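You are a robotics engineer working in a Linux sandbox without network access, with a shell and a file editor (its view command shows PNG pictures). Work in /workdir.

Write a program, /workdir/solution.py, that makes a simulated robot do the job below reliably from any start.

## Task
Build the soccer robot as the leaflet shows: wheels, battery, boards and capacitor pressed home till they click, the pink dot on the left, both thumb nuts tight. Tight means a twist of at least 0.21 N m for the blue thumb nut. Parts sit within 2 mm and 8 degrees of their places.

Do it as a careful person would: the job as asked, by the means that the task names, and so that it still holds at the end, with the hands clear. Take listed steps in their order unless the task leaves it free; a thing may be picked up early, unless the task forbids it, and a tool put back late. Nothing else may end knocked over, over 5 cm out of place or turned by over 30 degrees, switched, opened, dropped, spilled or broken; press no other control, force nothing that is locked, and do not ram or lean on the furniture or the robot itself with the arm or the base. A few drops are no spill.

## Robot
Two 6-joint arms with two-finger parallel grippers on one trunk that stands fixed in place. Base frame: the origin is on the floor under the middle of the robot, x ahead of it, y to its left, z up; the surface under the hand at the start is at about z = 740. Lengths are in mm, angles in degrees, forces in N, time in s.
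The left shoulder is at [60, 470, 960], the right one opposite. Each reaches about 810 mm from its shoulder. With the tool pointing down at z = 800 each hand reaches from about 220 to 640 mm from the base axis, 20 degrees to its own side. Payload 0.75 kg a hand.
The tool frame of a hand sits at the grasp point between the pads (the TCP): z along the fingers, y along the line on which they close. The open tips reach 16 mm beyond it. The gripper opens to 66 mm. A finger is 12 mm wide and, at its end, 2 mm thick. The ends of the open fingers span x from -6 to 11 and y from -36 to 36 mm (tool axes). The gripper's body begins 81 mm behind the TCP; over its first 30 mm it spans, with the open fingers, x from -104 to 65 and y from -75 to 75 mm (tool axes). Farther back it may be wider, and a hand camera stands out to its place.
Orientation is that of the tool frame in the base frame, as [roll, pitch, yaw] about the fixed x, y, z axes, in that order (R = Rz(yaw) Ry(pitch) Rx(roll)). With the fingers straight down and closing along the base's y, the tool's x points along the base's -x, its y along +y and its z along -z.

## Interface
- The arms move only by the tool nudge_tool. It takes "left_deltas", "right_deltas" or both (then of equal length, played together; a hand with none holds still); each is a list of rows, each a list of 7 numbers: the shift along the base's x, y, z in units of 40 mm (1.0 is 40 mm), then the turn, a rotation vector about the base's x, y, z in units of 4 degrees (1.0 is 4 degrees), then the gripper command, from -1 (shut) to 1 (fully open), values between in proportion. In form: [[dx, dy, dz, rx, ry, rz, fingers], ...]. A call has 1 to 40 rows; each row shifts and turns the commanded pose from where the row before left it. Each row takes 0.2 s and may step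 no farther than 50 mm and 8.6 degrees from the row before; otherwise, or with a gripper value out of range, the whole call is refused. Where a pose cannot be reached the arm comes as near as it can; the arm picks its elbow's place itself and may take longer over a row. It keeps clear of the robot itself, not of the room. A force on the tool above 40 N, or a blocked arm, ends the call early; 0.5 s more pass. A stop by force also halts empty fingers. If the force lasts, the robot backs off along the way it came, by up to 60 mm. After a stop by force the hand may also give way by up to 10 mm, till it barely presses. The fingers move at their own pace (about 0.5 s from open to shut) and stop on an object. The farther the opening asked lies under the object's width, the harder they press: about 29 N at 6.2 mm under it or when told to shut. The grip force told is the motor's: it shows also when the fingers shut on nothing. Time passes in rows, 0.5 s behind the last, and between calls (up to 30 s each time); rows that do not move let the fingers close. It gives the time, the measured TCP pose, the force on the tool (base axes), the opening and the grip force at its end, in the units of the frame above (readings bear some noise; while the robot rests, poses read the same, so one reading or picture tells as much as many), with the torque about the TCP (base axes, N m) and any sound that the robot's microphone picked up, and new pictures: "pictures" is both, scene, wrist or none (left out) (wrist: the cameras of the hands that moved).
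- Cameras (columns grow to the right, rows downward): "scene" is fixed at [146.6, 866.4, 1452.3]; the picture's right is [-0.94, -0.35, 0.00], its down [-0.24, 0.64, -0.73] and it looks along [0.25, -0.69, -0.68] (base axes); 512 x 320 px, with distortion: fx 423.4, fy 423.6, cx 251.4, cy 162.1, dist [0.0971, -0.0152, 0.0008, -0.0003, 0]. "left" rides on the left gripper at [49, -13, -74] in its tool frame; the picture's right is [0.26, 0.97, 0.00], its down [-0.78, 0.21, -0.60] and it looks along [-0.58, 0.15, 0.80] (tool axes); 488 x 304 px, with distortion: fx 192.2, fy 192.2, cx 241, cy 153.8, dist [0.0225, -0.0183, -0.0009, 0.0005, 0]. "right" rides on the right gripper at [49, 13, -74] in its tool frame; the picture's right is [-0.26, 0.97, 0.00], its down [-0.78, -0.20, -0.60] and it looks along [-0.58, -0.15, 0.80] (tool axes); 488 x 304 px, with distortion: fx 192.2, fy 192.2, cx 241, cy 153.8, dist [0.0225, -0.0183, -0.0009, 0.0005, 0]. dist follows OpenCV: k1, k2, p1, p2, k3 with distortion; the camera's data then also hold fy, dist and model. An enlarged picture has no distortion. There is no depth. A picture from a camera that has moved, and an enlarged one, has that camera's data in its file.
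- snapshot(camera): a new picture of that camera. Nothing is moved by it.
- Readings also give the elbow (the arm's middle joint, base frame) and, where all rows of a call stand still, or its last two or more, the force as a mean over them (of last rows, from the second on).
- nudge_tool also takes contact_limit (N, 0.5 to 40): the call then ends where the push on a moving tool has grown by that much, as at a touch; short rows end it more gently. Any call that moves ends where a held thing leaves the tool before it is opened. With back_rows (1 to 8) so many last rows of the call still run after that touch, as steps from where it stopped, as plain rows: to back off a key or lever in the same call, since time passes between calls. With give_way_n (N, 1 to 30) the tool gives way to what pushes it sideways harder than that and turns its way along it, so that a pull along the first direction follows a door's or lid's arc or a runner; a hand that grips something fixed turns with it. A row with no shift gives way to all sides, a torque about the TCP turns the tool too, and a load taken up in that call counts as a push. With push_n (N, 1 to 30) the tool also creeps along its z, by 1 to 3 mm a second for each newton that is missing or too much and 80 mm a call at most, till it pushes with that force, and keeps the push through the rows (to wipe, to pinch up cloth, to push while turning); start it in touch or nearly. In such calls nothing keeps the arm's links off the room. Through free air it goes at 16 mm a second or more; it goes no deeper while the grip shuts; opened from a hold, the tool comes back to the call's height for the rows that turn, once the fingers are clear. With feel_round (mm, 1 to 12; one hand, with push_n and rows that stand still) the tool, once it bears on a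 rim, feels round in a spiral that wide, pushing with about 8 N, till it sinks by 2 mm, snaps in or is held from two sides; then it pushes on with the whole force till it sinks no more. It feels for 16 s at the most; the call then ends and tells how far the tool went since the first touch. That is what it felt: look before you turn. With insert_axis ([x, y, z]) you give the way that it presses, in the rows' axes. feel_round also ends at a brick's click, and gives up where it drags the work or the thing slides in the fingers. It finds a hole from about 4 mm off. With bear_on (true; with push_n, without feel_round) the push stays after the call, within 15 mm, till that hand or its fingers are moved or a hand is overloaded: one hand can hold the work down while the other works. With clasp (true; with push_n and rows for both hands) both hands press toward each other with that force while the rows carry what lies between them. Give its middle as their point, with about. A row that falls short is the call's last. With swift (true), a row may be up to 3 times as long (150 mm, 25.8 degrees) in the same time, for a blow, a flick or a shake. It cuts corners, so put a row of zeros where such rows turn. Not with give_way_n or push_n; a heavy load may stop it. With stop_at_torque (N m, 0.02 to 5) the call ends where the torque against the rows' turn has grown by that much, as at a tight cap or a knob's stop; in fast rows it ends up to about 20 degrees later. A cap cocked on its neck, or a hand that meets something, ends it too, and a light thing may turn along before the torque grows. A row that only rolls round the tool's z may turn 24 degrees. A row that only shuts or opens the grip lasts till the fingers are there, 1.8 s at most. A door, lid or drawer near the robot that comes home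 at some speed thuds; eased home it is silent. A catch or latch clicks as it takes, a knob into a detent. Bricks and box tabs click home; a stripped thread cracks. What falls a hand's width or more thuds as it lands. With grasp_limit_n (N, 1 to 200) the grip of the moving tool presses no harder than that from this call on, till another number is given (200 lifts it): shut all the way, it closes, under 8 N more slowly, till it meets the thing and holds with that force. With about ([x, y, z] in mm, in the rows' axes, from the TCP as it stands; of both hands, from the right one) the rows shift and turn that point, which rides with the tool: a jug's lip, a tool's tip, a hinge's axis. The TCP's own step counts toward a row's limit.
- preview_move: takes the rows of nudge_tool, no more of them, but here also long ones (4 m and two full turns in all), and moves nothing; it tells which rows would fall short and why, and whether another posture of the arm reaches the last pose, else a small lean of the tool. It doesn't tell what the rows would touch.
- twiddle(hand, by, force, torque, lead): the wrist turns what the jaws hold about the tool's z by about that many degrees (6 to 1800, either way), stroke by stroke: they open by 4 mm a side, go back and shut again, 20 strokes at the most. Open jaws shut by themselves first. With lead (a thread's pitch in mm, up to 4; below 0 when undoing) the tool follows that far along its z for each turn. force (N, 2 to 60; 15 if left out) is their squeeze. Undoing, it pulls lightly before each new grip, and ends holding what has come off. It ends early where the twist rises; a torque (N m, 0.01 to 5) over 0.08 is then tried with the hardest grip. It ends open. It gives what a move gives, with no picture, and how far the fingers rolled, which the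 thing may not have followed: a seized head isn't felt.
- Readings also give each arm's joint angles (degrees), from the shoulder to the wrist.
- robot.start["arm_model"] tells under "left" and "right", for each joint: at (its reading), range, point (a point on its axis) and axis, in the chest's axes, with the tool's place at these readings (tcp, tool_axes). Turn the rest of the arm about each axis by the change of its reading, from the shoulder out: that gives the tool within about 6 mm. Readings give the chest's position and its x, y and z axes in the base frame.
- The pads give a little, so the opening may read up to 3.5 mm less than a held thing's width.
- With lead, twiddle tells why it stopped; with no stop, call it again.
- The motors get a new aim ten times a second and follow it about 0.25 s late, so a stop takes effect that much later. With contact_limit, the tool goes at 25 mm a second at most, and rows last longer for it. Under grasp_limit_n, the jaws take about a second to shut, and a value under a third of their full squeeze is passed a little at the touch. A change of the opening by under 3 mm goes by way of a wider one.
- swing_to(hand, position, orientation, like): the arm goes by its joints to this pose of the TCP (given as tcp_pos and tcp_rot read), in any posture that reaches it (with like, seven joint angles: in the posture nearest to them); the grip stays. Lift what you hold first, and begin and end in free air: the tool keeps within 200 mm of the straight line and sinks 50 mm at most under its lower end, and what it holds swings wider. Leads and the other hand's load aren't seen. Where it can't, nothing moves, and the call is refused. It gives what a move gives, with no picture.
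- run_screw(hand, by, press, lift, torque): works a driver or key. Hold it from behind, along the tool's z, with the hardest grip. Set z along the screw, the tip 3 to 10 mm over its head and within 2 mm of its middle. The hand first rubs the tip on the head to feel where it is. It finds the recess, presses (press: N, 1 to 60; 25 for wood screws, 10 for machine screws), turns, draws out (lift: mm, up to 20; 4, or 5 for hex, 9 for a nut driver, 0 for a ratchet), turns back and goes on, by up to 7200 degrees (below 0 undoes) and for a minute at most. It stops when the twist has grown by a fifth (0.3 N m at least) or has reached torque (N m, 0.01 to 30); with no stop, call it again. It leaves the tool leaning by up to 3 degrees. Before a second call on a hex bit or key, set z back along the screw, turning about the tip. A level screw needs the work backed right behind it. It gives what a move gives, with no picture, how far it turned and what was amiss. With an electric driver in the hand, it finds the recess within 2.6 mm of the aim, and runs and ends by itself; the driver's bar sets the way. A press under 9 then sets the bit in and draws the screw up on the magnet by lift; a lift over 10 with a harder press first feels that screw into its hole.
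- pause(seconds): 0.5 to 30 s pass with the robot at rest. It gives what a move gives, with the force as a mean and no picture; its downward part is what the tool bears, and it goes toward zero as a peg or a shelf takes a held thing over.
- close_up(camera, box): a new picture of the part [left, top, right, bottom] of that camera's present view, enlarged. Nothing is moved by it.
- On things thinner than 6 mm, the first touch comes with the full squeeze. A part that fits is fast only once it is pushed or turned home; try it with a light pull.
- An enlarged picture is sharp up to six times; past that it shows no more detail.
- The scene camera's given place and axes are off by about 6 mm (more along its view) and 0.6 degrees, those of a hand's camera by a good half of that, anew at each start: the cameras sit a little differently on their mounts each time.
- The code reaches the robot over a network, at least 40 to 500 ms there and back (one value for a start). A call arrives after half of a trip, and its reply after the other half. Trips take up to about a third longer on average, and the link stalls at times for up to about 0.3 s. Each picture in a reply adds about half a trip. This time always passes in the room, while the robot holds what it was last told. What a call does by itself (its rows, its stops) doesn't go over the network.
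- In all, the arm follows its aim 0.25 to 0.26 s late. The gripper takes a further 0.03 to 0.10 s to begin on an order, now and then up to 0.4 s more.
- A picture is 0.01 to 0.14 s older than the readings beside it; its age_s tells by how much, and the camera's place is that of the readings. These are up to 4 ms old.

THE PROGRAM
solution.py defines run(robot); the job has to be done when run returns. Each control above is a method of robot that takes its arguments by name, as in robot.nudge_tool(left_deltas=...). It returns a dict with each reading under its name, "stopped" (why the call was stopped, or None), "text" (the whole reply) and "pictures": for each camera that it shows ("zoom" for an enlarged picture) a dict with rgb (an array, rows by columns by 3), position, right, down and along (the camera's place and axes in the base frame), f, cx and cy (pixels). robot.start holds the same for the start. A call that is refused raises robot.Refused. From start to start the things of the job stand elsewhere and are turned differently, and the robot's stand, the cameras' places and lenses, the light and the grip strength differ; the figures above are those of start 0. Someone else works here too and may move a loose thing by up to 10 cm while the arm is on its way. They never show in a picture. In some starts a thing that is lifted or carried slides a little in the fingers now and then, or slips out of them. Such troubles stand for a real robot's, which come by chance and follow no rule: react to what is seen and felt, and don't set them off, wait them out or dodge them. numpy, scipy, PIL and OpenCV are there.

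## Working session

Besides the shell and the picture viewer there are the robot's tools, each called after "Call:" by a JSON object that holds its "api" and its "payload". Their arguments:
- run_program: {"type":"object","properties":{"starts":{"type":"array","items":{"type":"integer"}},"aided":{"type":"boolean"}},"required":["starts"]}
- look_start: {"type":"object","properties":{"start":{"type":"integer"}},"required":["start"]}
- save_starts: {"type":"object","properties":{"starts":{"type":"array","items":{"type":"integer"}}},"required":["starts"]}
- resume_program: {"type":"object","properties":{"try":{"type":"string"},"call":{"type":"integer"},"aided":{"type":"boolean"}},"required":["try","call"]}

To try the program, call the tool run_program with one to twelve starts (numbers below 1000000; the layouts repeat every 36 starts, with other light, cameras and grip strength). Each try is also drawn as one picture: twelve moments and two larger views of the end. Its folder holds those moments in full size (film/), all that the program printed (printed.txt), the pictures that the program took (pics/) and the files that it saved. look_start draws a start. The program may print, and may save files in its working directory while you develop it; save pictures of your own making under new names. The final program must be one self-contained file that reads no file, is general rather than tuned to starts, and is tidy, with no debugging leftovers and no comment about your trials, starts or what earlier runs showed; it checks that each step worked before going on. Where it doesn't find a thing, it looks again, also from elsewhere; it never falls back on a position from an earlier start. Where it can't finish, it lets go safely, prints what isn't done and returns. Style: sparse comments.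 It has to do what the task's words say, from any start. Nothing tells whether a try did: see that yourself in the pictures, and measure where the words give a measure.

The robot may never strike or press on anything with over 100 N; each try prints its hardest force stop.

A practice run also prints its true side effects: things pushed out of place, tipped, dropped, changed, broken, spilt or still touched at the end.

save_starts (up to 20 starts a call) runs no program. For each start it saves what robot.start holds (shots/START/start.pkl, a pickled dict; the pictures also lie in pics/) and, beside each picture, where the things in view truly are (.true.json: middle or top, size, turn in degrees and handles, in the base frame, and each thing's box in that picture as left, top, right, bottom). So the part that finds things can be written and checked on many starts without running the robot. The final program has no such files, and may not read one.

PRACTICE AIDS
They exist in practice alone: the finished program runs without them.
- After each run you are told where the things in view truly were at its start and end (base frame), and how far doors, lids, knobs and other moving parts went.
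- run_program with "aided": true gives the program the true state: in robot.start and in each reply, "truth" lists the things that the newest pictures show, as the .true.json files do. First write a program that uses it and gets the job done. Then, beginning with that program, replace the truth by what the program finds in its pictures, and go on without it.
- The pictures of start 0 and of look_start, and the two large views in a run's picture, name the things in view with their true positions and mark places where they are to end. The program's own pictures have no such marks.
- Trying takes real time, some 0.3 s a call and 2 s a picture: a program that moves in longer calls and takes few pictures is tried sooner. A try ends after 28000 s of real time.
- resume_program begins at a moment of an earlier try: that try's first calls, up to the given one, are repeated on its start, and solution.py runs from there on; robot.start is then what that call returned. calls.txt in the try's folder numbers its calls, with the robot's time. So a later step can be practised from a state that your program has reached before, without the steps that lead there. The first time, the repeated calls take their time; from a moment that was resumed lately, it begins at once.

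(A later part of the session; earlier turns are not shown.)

View /workdir/v/m.png

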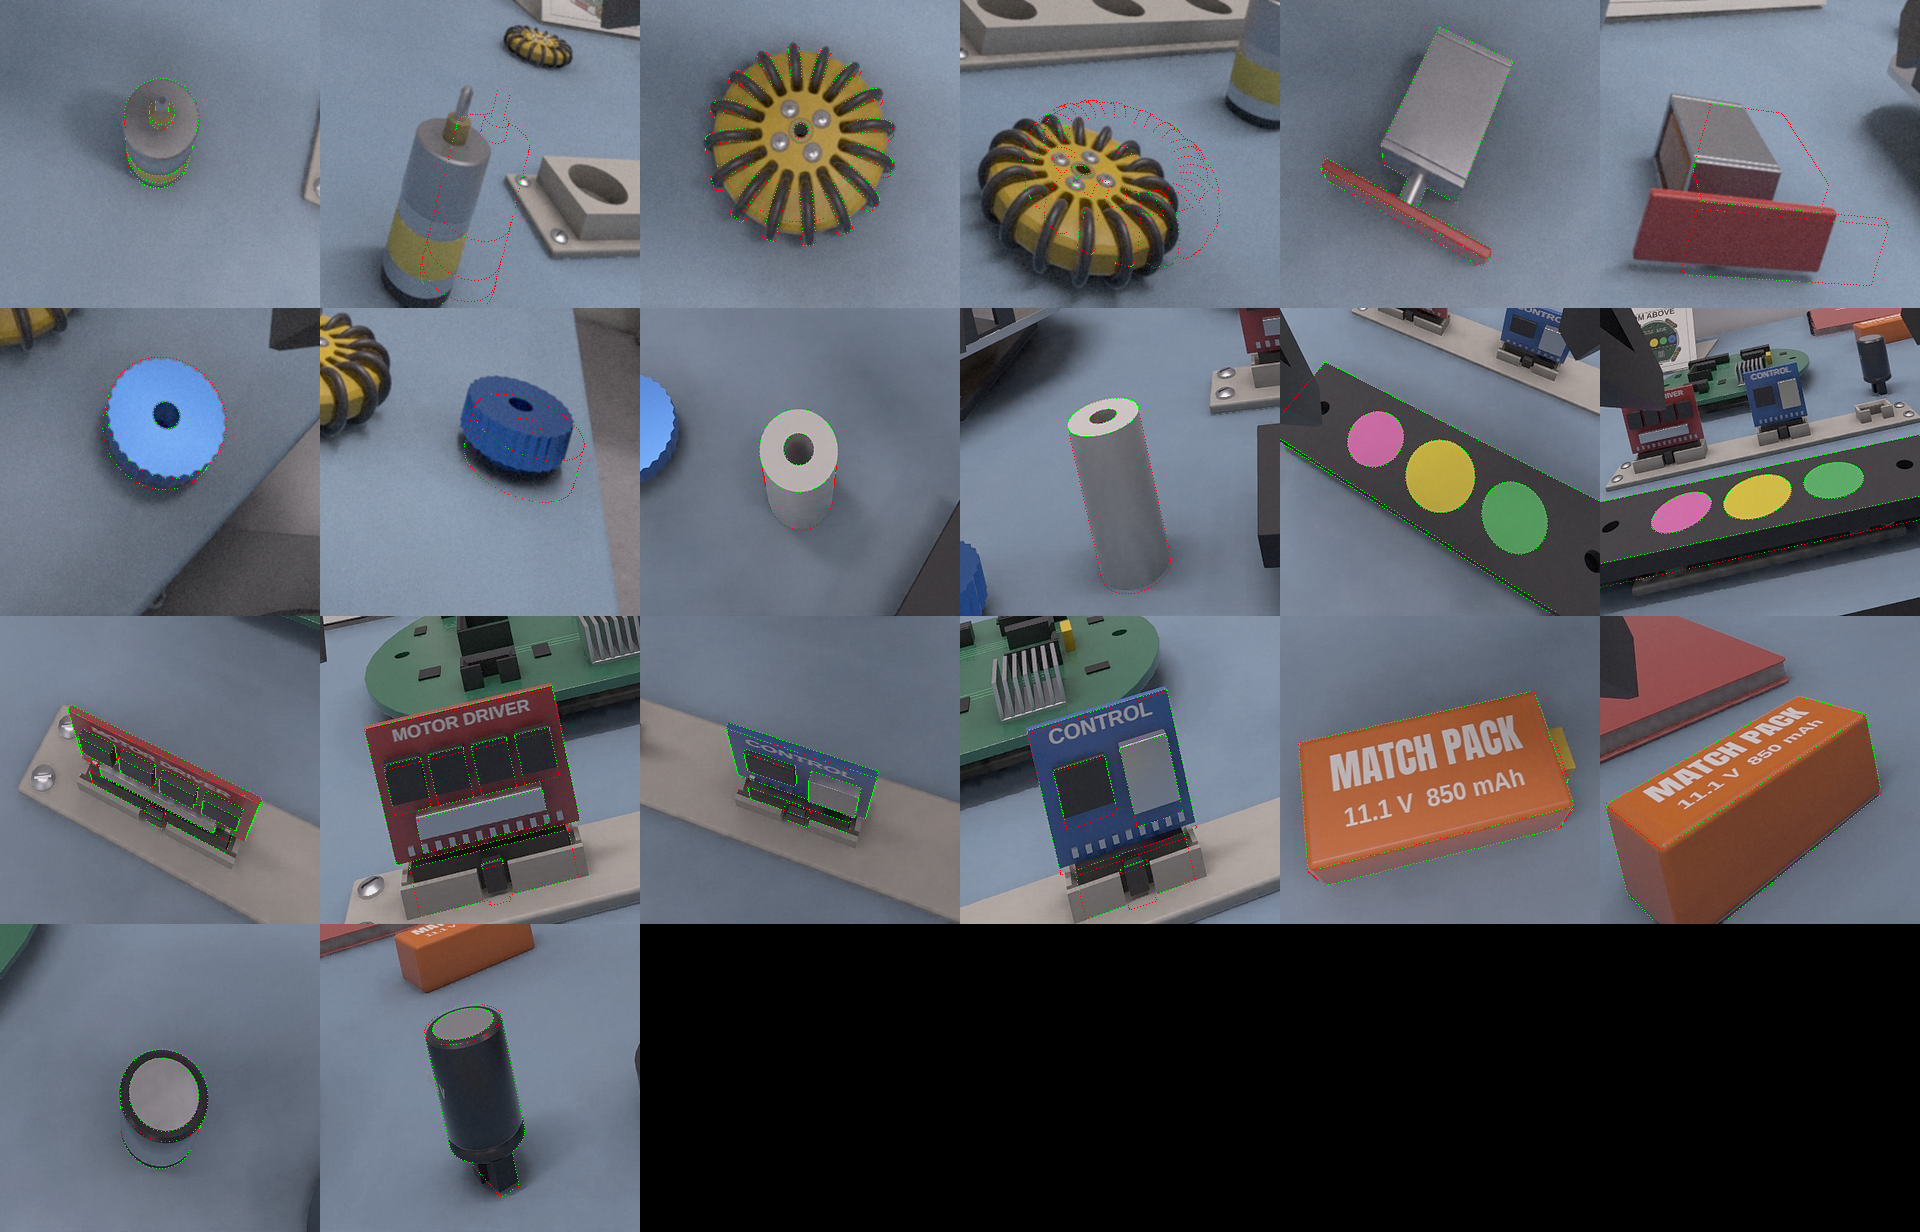

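```bash
cd /workdir; ls; ls dev; wc -l dev/*.py; cat dev/kin.py; cat dev/vis.py
```

```text
dev
pics
py
runs
shots
solution.py
start0
v
a2.py
a3.py
arm.py
arm0.py
b1.py
base.py
c1.py
c2.py
c3.py
c4.py
c5.py
kin.py
lay.py
m_chassis.py
m_deck.py
m_parts.py
mont.py
parts.py
rect.py
s1.py
s2.py
s3.py
s4.py
s5.py
s6.py
s7.py
s8.py
t1.py
t2.py
t3.py
t4.py
t5.py
tools.py
vis.py
    5 dev/a2.py
   12 dev/a3.py
  195 dev/arm.py
   50 dev/arm0.py
   48 dev/b1.py
   59 dev/base.py
   27 dev/c1.py
   19 dev/c2.py
   22 dev/c3.py
   25 dev/c4.py
   20 dev/c5.py
   90 dev/kin.py
   14 dev/lay.py
   36 dev/m_chassis.py
   47 dev/m_deck.py
   91 dev/m_parts.py
   17 dev/mont.py
   91 dev/parts.py
   17 dev/rect.py
   11 dev/s1.py
    9 dev/s2.py
    6 dev/s3.py
   19 dev/s4.py
   38 dev/s5.py
   17 dev/s6.py
   26 dev/s7.py
    5 dev/s8.py
   35 dev/t1.py
   18 dev/t2.py
   27 dev/t3.py
   45 dev/t4.py
   42 dev/t5.py
   65 dev/tools.py
  311 dev/vis.py
 1559 total
import numpy as np
import cv2
from scipy.spatial import ConvexHull
from scipy.spatial.transform import Rotation as Rot

X, Y, Z = np.eye(3)
DOWN = np.diag([-1., 1., -1.])


class Trouble(Exception):
    """A step did not go as planned."""


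def unit(v):
    v = np.asarray(v, float)
    return v / np.maximum(np.linalg.norm(v, axis=-1, keepdims=True), 1e-9)


def turn(vec):
    """Rotation matrix of a rotation vector in degrees."""
    return cv2.Rodrigues(np.radians(np.asarray(vec, float)))[0]


def rotvec(R):
    return Rot.from_matrix(R[..., :3, :3]).as_rotvec(degrees=True)


def pose(p=(0, 0, 0), R=None):
    T = np.eye(4)
    T[:3, 3] = p
    if R is not None:
        T[:3, :3] = R
    return T


def spin(axis, deg, p=(0, 0, 0)):
    return pose(p, turn(np.asarray(axis) * deg))


def inv(T):
    return pose(-T[:3, :3].T @ T[:3, 3], T[:3, :3].T)


def apply(T, P):
    return np.asarray(P, float) @ T[:3, :3].T + T[:3, 3]


SHOULDER = {'left': np.array([60, 470, 960.]), 'right': np.array([60, -470, 960.])}
SIGNS = {'left': np.array([-1, 1, 1, -1, 1, -1.]), 'right': np.ones(6)}
UPPER, FORE, HAND = np.array([60, 0, 300.]), 300., 199.8
AXES = np.array([Z, Y, Y, Z, Y, Z])
LINKS = np.array([0 * Z, UPPER, FORE * Z, 0 * Z, 0 * Z, HAND * Z])


def chain(side, q):
    """Joint origins, joint axes and tool pose for the six joint angles."""
    R, p, points, axes = np.eye(3), SHOULDER[side], [], []
    for a, axis, link in zip(q, AXES, LINKS):
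        points.append(p)
        axes.append(R @ axis)
        R = R @ turn(axis * a)
        p = p + R @ link
    return np.array(points), np.array(axes), pose(p, R)


def fk(side, q):
    return chain(side, q)[2]


def jacobian(side, q):
    """Tool shift (mm) and turn (degrees) for one degree of each joint."""
    points, axes, T = chain(side, q)
    return np.vstack([np.radians(np.cross(axes, T[:3, 3] - points)).T, axes.T])


def ik(side, T, near=None):
    """Joint angles for one tool pose or a stack of them, with the wrist nearest to near; NaN where out of reach."""
    w = T[..., :3, 3] - HAND * T[..., :3, 2] - SHOULDER[side]
    upper, crook = np.linalg.norm(UPPER), np.arctan2(UPPER[0], UPPER[2])
    head = np.arctan2(w[..., 1], w[..., 0])
    c = ((w ** 2).sum(-1) - upper ** 2 - FORE ** 2) / (2 * upper * FORE)
    bend = np.arccos(np.where(np.abs(c) <= 1, c, np.nan))
    lift = np.arctan2(np.hypot(w[..., 0], w[..., 1]), w[..., 2]) - np.arctan2(FORE * np.sin(bend), upper + FORE * c)
    ch, sh, cp, sp = np.cos(head), np.sin(head), np.cos(lift + bend), np.sin(lift + bend)
    fore = np.stack([np.stack([ch * cp, sh * cp, -sp], -1), np.stack([-sh, ch, 0 * ch], -1),
                     np.stack([ch * sp, sh * sp, cp], -1)], -2)
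    M = fore @ T[..., :3, :3]
    k = np.where(np.cos(np.arctan2(M[..., 1, 2], M[..., 0, 2]) - (0 if near is None else np.radians(near[..., 3]))) < 0, -1, 1)
    return np.degrees(np.stack([head, lift - crook, bend + crook, np.arctan2(k * M[..., 1, 2], k * M[..., 0, 2]),
                                k * np.arccos(np.clip(M[..., 2, 2], -1, 1)), np.arctan2(k * M[..., 2, 1], -k * M[..., 2, 0])], -1))


# ---------------------------------------------------------------- shapes and pictures

# Colour of each material, and how far that colour can be trusted (metal mirrors its surroundings).
MATERIALS = {
    'table': (105, 125, 155, 1), 'black': (32, 30, 33, 1), 'mat': (58, 55, 60, 1), 'plate': (150, 143, 153, 1),
    'brass': (120, 98, 50, 1), 'steel': (115, 115, 125, 0), 'green': (42, 92, 66, 1), 'yellow': (190, 150, 35, 1),
    'red': (140, 42, 48, 1), 'blue': (35, 75, 160, 1), 'orange': (195, 85, 35, 1), 'white': (185, 178, 180, 1),
    'pink': (215, 90, 165, 1), 'lime': (55, 165, 75, 1), 'beige': (145, 135, 132, 1), 'hole': (28, 28, 32, 1),
    'grey': (140, 135, 145, 1), 'any': (105, 115, 130, 0), 'finger': (25, 25, 27, 1)}
NAMES = list(MATERIALS)
COLOURS = np.array([MATERIALS[n] for n in NAMES], float)
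EYE = np.eye(4)


class Shape:
    """A rigid body made of convex hulls and cylinders."""

    def __init__(self):
        self.planes, self.first, self.hull_mat, self.segs, self.cyls, self.corners = [], [], [], [], [], []

    def hull(self, points, mat, T=EYE, edges=True):
        points = apply(T, points)
        h = ConvexHull(points)
        eq = h.equations
        self.first.append(len(self.planes))
        self.planes += list(eq[np.unique(np.round(eq, 4) + 0., axis=0, return_index=True)[1]])
        self.hull_mat.append(NAMES.index(mat))
        self.corners.append(points)
        found = {tuple(sorted(np.delete(h.simplices[i], k))) for i in range(len(eq)) for k in range(3)
                 if eq[i, :3] @ eq[h.neighbors[i, k], :3] < 0.93}
        if edges:
            self.segs += [points[list(e)] for e in sorted(found)]

    def prism(self, outline, z0, z1, mat, T=EYE, edges=True):
        self.hull([(x, y, z) for z in (z0, z1) for x, y in outline], mat, T, edges)

    def box(self, x0, x1, y0, y1, z0, z1, mat, T=EYE, edges=True):
        self.prism([(x0, y0), (x1, y0), (x1, y1), (x0, y1)], z0, z1, mat, T, edges)

    def cyl(self, r, z0, z1, mat, T=EYE, edges='bts'):
        """A cylinder along z; edges names which of bottom rim, top rim and sides may be looked for."""
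        self.cyls.append((T @ pose((0, 0, z0)), r, z1 - z0, NAMES.index(mat), edges))
        ring = np.radians(np.arange(0, 360, 30))
        self.corners.append(apply(T, [(r * np.cos(a), r * np.sin(a), z) for z in (z0, z1) for a in ring]))

    def dot(self, r, x, y, z, mat, T=EYE):
        self.cyl(r, z - 0.05, z + 0.05, mat, T @ pose((x, y, 0)), 't')

    def done(self):
        self.planes = np.array(self.planes, np.float32).reshape(-1, 4)
        self.segs = np.array(self.segs).reshape(-1, 2, 3)
        self.owner = np.searchsorted(self.first, np.arange(len(self.planes)), 'right') - 1
        points = np.vstack(self.corners)
        self.lo, self.hi = points.min(0), points.max(0)
        self.mid = (self.lo + self.hi) / 2
        self.radius = np.linalg.norm(points - self.mid, axis=1).max()
        return self

    def cast(self, eye, rays):
        """Distance, material and normal of the first surface along each unit ray."""
        n = len(rays)
        depth, mat, normal = np.full(n, np.inf), np.zeros(n, int), np.zeros((n, 3))
        to = self.mid - eye
        near = np.flatnonzero(to @ to - np.maximum(rays @ to, 0) ** 2 <= self.radius ** 2)
        if not len(near):
            return depth, mat, normal
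        D = rays[near]
        best, m, nor = depth[near], mat[near], normal[near]
        if len(self.planes):
            den = self.planes[:, :3] @ D.T.astype(np.float32)
            den[np.abs(den) < 1e-7] = 1e-7
            t = -(self.planes[:, :3] @ eye + self.planes[:, 3]).astype(np.float32)[:, None] / den
            entry = np.where(den < 0, t, -np.inf)
            t_in = np.maximum.reduceat(entry, self.first)
            t_out = np.minimum.reduceat(np.where(den > 0, t, np.inf), self.first)
            t_in[(t_in > t_out) | (t_in < 0)] = np.inf
            k = t_in.argmin(0)
            best = t_in.min(0).astype(float)
            m = np.array(self.hull_mat)[k]
            nor = self.planes[np.where(self.owner[:, None] == k, entry, -np.inf).argmax(0), :3].astype(float)
        for T, r, h, material, _ in self.cyls:
            o, d = (eye - T[:3, 3]) @ T[:3, :3], D @ T[:3, :3]
            a, b = d[:, 0] ** 2 + d[:, 1] ** 2 + 1e-12, d[:, :2] @ o[:2]
            disc = b * b - a * (o[:2] @ o[:2] - r * r)
            root = np.sqrt(np.maximum(disc, 0))
            dz = np.where(np.abs(d[:, 2]) < 1e-9, 1e-9, d[:, 2])
            za, zb = -o[2] / dz, (h - o[2]) / dz
            side, cap = (-b - root) / a, np.minimum(za, zb)
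            t = np.maximum(side, cap)
            hit = np.flatnonzero((disc > 0) & (t > 0) & (t < np.minimum((-b + root) / a, np.maximum(za, zb))) & (t < best))
            radial = (o + d[hit] * t[hit, None]) * (1 / r, 1 / r, 0)
            nor[hit] = np.where((side > cap)[hit, None], radial, -np.sign(dz[hit, None]) * Z) @ T[:3, :3].T
            best[hit], m[hit] = t[hit], material
        depth[near], mat[near], normal[near] = best, m, nor
        return depth, mat * np.isfinite(depth), normal

    def outline(self, eye, gap, counts=None):
        """Points and tangents on all edges and cylinder flanks, about gap apart."""
        segs, rims = [self.segs], []
        for T, r, h, _, edges in self.cyls:
            rims += [(T, r, z) for z, e in ((0, 'b'), (h, 't')) if e in edges]
            if 's' in edges:
                o = (eye - T[:3, 3]) @ T[:3, :3]
                half = np.arccos(min(1, r / max(np.hypot(o[0], o[1]), 1e-6)))
                for a in np.arctan2(o[1], o[0]) + np.array([half, -half]):
                    segs.append(apply(T, [(r * np.cos(a), r * np.sin(a), z) for z in (0, h)])[None])
        segs = np.concatenate(segs)
        span = segs[:, 1] - segs[:, 0]
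        if counts is None:
            counts = (np.round(np.linalg.norm(span, axis=1) / gap).astype(int),
                      [max(8, int(2 * np.pi * r / gap)) for _, r, _ in rims])
        k = np.repeat(np.arange(len(segs)), counts[0])
        along = (np.arange(len(k)) - (np.cumsum(counts[0]) - counts[0])[k] + .5) / counts[0][k]
        points, tangents = [segs[k, 0] + span[k] * along[:, None]], [unit(span[k])]
        for (T, r, z), n in zip(rims, counts[1]):
            a = np.arange(n) * 2 * np.pi / n
            points.append(apply(T, np.c_[r * np.cos(a), r * np.sin(a), z + 0 * a]))
            tangents.append(np.c_[-np.sin(a), np.cos(a), 0 * a] @ T[:3, :3].T)
        return np.vstack(points), np.vstack(tangents), counts


class View:
    """An undistorted picture and the pose of its camera."""

    def __init__(self, pic, T=None):
        self.f, self.c = float(pic['f']), np.array([pic['cx'], pic['cy']], float)
        rgb = np.ascontiguousarray(pic['rgb'])
        if pic.get('dist') is not None:
            K = np.array([[self.f, 0, self.c[0]], [0, self.f, self.c[1]], [0, 0, 1]])
            maps = cv2.initUndistortRectifyMap(K, np.asarray(pic['dist'], float), None, K, rgb.shape[1::-1], cv2.CV_32FC1)
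            rgb = cv2.remap(rgb, *maps, cv2.INTER_CUBIC, borderMode=cv2.BORDER_REPLICATE)
        self.rgb = rgb
        self.size = np.array(rgb.shape[1::-1])
        u, _, v = np.linalg.svd(np.array([pic['right'], pic['down'], pic['along']], float).T)
        self.read = pose(pic['position'], u @ v)
        self.T = self.read if T is None else T
        self.blurs = {}

    def smooth(self, sigma):
        if sigma not in self.blurs:
            self.blurs[sigma] = cv2.GaussianBlur(self.rgb.astype(np.float32), (0, 0), sigma)
        return self.blurs[sigma]

    def at(self, uv, sigma):
        flat = np.asarray(uv, np.float32).reshape(len(uv), -1, 2)
        got = cv2.remap(self.smooth(sigma), flat[..., 0], flat[..., 1], cv2.INTER_LINEAR, borderMode=cv2.BORDER_REPLICATE)
        return got.reshape(*np.shape(uv)[:-1], 3)

    def project(self, P):
        p = (np.asarray(P, float) - self.T[:3, 3]) @ self.T[:3, :3]
        return p[..., :2] / np.maximum(p[..., 2:], 1) * self.f + self.c

    def rays(self, uv):
        xy = (np.asarray(uv, float) - self.c) / self.f
        return unit(np.concatenate([xy, np.ones_like(xy[..., :1])], -1)) @ self.T[:3, :3].T

    def inside(self, uv, margin=3):
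        return ((uv >= margin) & (uv <= self.size - 1 - margin)).all(-1)


def render(view, things, uv):
    """Depth, material, normal and index of the thing seen at each pixel."""
    rays, eye = view.rays(uv), view.T[:3, 3]
    depth, mat, who = np.full(len(uv), np.inf), np.zeros(len(uv), int), np.full(len(uv), -1)
    normal = np.tile(Z, (len(uv), 1))
    for i, (shape, T) in enumerate(things):
        d, m, n = shape.cast((eye - T[:3, 3]) @ T[:3, :3], rays @ T[:3, :3])
        k = d < depth
        depth[k], mat[k], normal[k], who[k] = d[k], m[k], n[k] @ T[:3, :3].T, i
    return depth, mat, normal, who


def shade(mat, normal):
    return COLOURS[mat, :3] * (0.72 + 0.28 * normal[:, 2:])


class Edges:
    """The edge points of a shape that a view should show, with the colour step expected across each."""

    def __init__(self, view, shape, T, others=(), gap=4., most=900):
        self.view = view
        eye = apply(inv(T), view.T[:3, 3])
        pixel = max(np.linalg.norm(eye - shape.mid) - shape.radius / 3, 40) / view.f
        P, tangent, self.counts = shape.outline(eye, gap * pixel)
        W = apply(T, P)
        uv = view.project(W)
        run = view.project(W + 0.2 * tangent @ T[:3, :3].T) - uv
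        keep = np.flatnonzero(view.inside(uv) & (np.linalg.norm(run, axis=1) > 0.05 / pixel))
        if len(keep) > 3 * most:
            keep = keep[np.linspace(0, len(keep) - 1, 3 * most).astype(int)]
        across = unit(run[keep]) @ np.array([[0, 1], [-1, 0]])
        depth, mat, normal, who = (a.reshape(2, len(keep), *a.shape[1:]) for a in render(
            view, [(shape, T), *others], np.vstack([uv[keep] - 1.2 * across, uv[keep] + 1.2 * across])))
        far = np.linalg.norm(W[keep] - view.T[:3, 3], axis=1)
        facing = np.abs((normal * unit(W[keep] - view.T[:3, 3])).sum(-1))
        hidden = ((far - depth) * np.maximum(facing, 0.15) > 0.5 + 3.5 * pixel).any(0)
        step = shade(mat[1], normal[1]) - shade(mat[0], normal[0])
        sure = COLOURS[mat, 3].min(0) > 0
        same = mat[0] == mat[1]
        crease = same & ((normal[0] * normal[1]).sum(1) < 0.8)
        size = np.linalg.norm(step, axis=1)
        seen = ~hidden & (who == 0).any(0) & (~same | crease) & (~sure | (size > 13))
        seen &= ~(same & ~sure)
        pick = np.flatnonzero(seen)
        self.index, self.P, self.tangent = keep[pick], P[keep[pick]], tangent[keep[pick]]
        self.step = unit(step[pick]) * (sure & ~same)[pick, None]
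        self.weight = np.where(same[pick], 0.4, np.where(sure[pick], 1., 0.6))

    def place(self, T):
        W = apply(T, self.P)
        uv = self.view.project(W)
        return W, uv, unit(self.view.project(W + 0.2 * self.tangent @ T[:3, :3].T) - uv) @ np.array([[0, 1], [-1, 0]])

    def strength(self, before, after):
        """How much a colour step looks like the expected one, from 0 to 1."""
        g = (after - before) / np.sqrt((after + before).mean(-1, keepdims=True) / 200 + 0.1)
        step = self.step.reshape(len(g), *[1] * (g.ndim - 2), 3)
        size = np.linalg.norm(g, axis=-1)
        s = np.where(step.any(-1), np.maximum(1.4 * (g * step).sum(-1) - 0.4 * size, 0), 0.8 * size)
        return s / (s + 14), s

    def search(self, T, reach, sigma):
        """Offset (pixels) and quality of the best matching step across each edge point."""
        W, uv, across = self.place(T)
        stride = max(0.5, sigma / 2)
        n = int(np.ceil(reach / stride)) + 1
        lag = max(1, round(sigma / stride))
        s = np.arange(-n - lag, n + lag + 1) * stride
        line = self.view.at(uv[:, None] + s[:, None] * across[:, None], sigma)
        quality, raw = self.strength(line[:, :-2 * lag], line[:, 2 * lag:])
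        s = s[lag + 1:-lag - 1]
        a, b, c = raw[:, :-2], raw[:, 1:-1], raw[:, 2:]
        score = quality[:, 1:-1] * ((b >= a) & (b > c)) * np.exp(-0.7 * (s / reach) ** 2)
        i, k = np.arange(len(uv)), score.argmax(1)
        a, b, c = a[i, k], b[i, k], c[i, k]
        offset = s[k] + stride * np.clip(0.5 * (a - c) / np.minimum(a - 2 * b + c, -1e-6), -.5, .5)
        quality = np.where((score[i, k] > 0) & (b > 4), quality[i, k + 1], 0)
        return W, uv, across, offset, quality * self.view.inside(uv + offset[:, None] * across, 2)

    def shift(self, T, reach):
        """The picture shift within reach that lays the edges best, and its score."""
        if len(self.P) < 8:
            return np.zeros(2), 0.
        _, uv, across = self.place(T)
        stride = max(1, round(reach / 9))
        sigma = max(1., 0.8 * stride)
        grid = np.mgrid[-reach:reach + .1:stride, -reach:reach + .1:stride].reshape(2, -1).T
        spots = uv[:, None] + grid
        quality, _ = self.strength(*(self.view.at(spots + k * sigma * across[:, None], sigma) for k in (-1, 1)))
        score = self.weight @ (quality * self.view.inside(spots, 0)) / self.weight.sum()
        best = np.argmax(score * (1 - 0.1 * (grid ** 2).sum(1) / reach ** 2))
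        return grid[best], score[best]


def nudged(T, delta, centre):
    """T shifted by delta[:3] and turned by delta[3:] degrees about centre."""
    R = turn(delta[3:])
    return pose(centre + delta[:3] - R @ centre, R) @ T


def edge_rows(view, W, across, centre):
    """Pixels that each edge point moves across its edge per mm and per degree of the shape."""
    p = (W - view.T[:3, 3]) @ view.T[:3, :3]
    g = np.c_[across, -(across * p[:, :2]).sum(1) / p[:, 2]] * (view.f / p[:, 2:]) @ view.T[:3, :3].T
    return np.c_[g, np.radians(np.cross(W - centre, g))]


def fit(views, shape, T, others=(), slack=(10, 10, 10, 5, 5, 5), reach=6., hunt=0.):
    """Lay the shape's edges on the pictures. slack is the spread of the guess T (mm, degrees), reach how far
    edges are looked for and hunt how far the whole is first slid (mm). Gives pose, share of edges found, covariance."""
    prior = np.linalg.inv(slack) if np.ndim(slack) == 2 else np.diag(1 / np.square(np.asarray(slack, float)))
    guess = T
    scale = [v.f / np.linalg.norm(apply(T, shape.mid) - v.T[:3, 3]) for v in views]
    if hunt:
        view, centre = views[0], apply(T, shape.mid)
        e = Edges(view, shape, T, others, gap=max(4., shape.radius * scale[0] / 14), most=150)
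        uv = view.project(centre)
        a, b = view.rays(np.array([uv, uv + e.shift(T, hunt * scale[0])[0]]))
        T = pose((b - a) * np.linalg.norm(centre - view.T[:3, 3])) @ T
    px = [max(2., reach * k) for k in scale]
    stages = int(np.ceil(np.log(max(px) / 2) / np.log(1.7))) + 2
    share, H = 0., prior
    for stage in range(stages):
        if stage in (0, 2, stages - 1):
            edges = [Edges(v, shape, T, others) for v in views]
        found = []
        for e, r in zip(edges, px):
            r = max(2., r / 1.7 ** stage)
            if len(e.P):
                _, uv, across, offset, quality = e.search(T, r, 1. if r < 7 else 2.)
                found.append((e, uv + offset[:, None] * across, across, quality, r))
        if sum(len(f[1]) for f in found) < 12:
            return T, 0., np.linalg.inv(prior)
        for inner in range(4):
            centre = apply(T, shape.mid)
            off = np.r_[centre - apply(guess, shape.mid), rotvec(T[:3, :3] @ guess[:3, :3].T)]
            H, g, hits, total = prior.copy(), -prior @ off, 0, 0
            for e, goal, across, quality, r in found:
                W = apply(T, e.P)
                miss = ((goal - e.view.project(W)) * across).sum(1)
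                spread = max(0.6, r * 0.5 / 1.4 ** inner)
                w = e.weight * quality / (1 + (miss / spread) ** 2) ** 2 / (3 * spread ** 2)
                J = edge_rows(e.view, W, across, centre)
                H, g = H + J.T @ (J * w[:, None]), g + J.T @ (w * miss)
                hits += (e.weight * (quality > 0.25) * (np.abs(miss) < 1.3)).sum()
                total += e.weight.sum()
            T = nudged(T, np.linalg.solve(H, g), centre)
        share = hits / total
    return T, share, np.linalg.inv(H)
```

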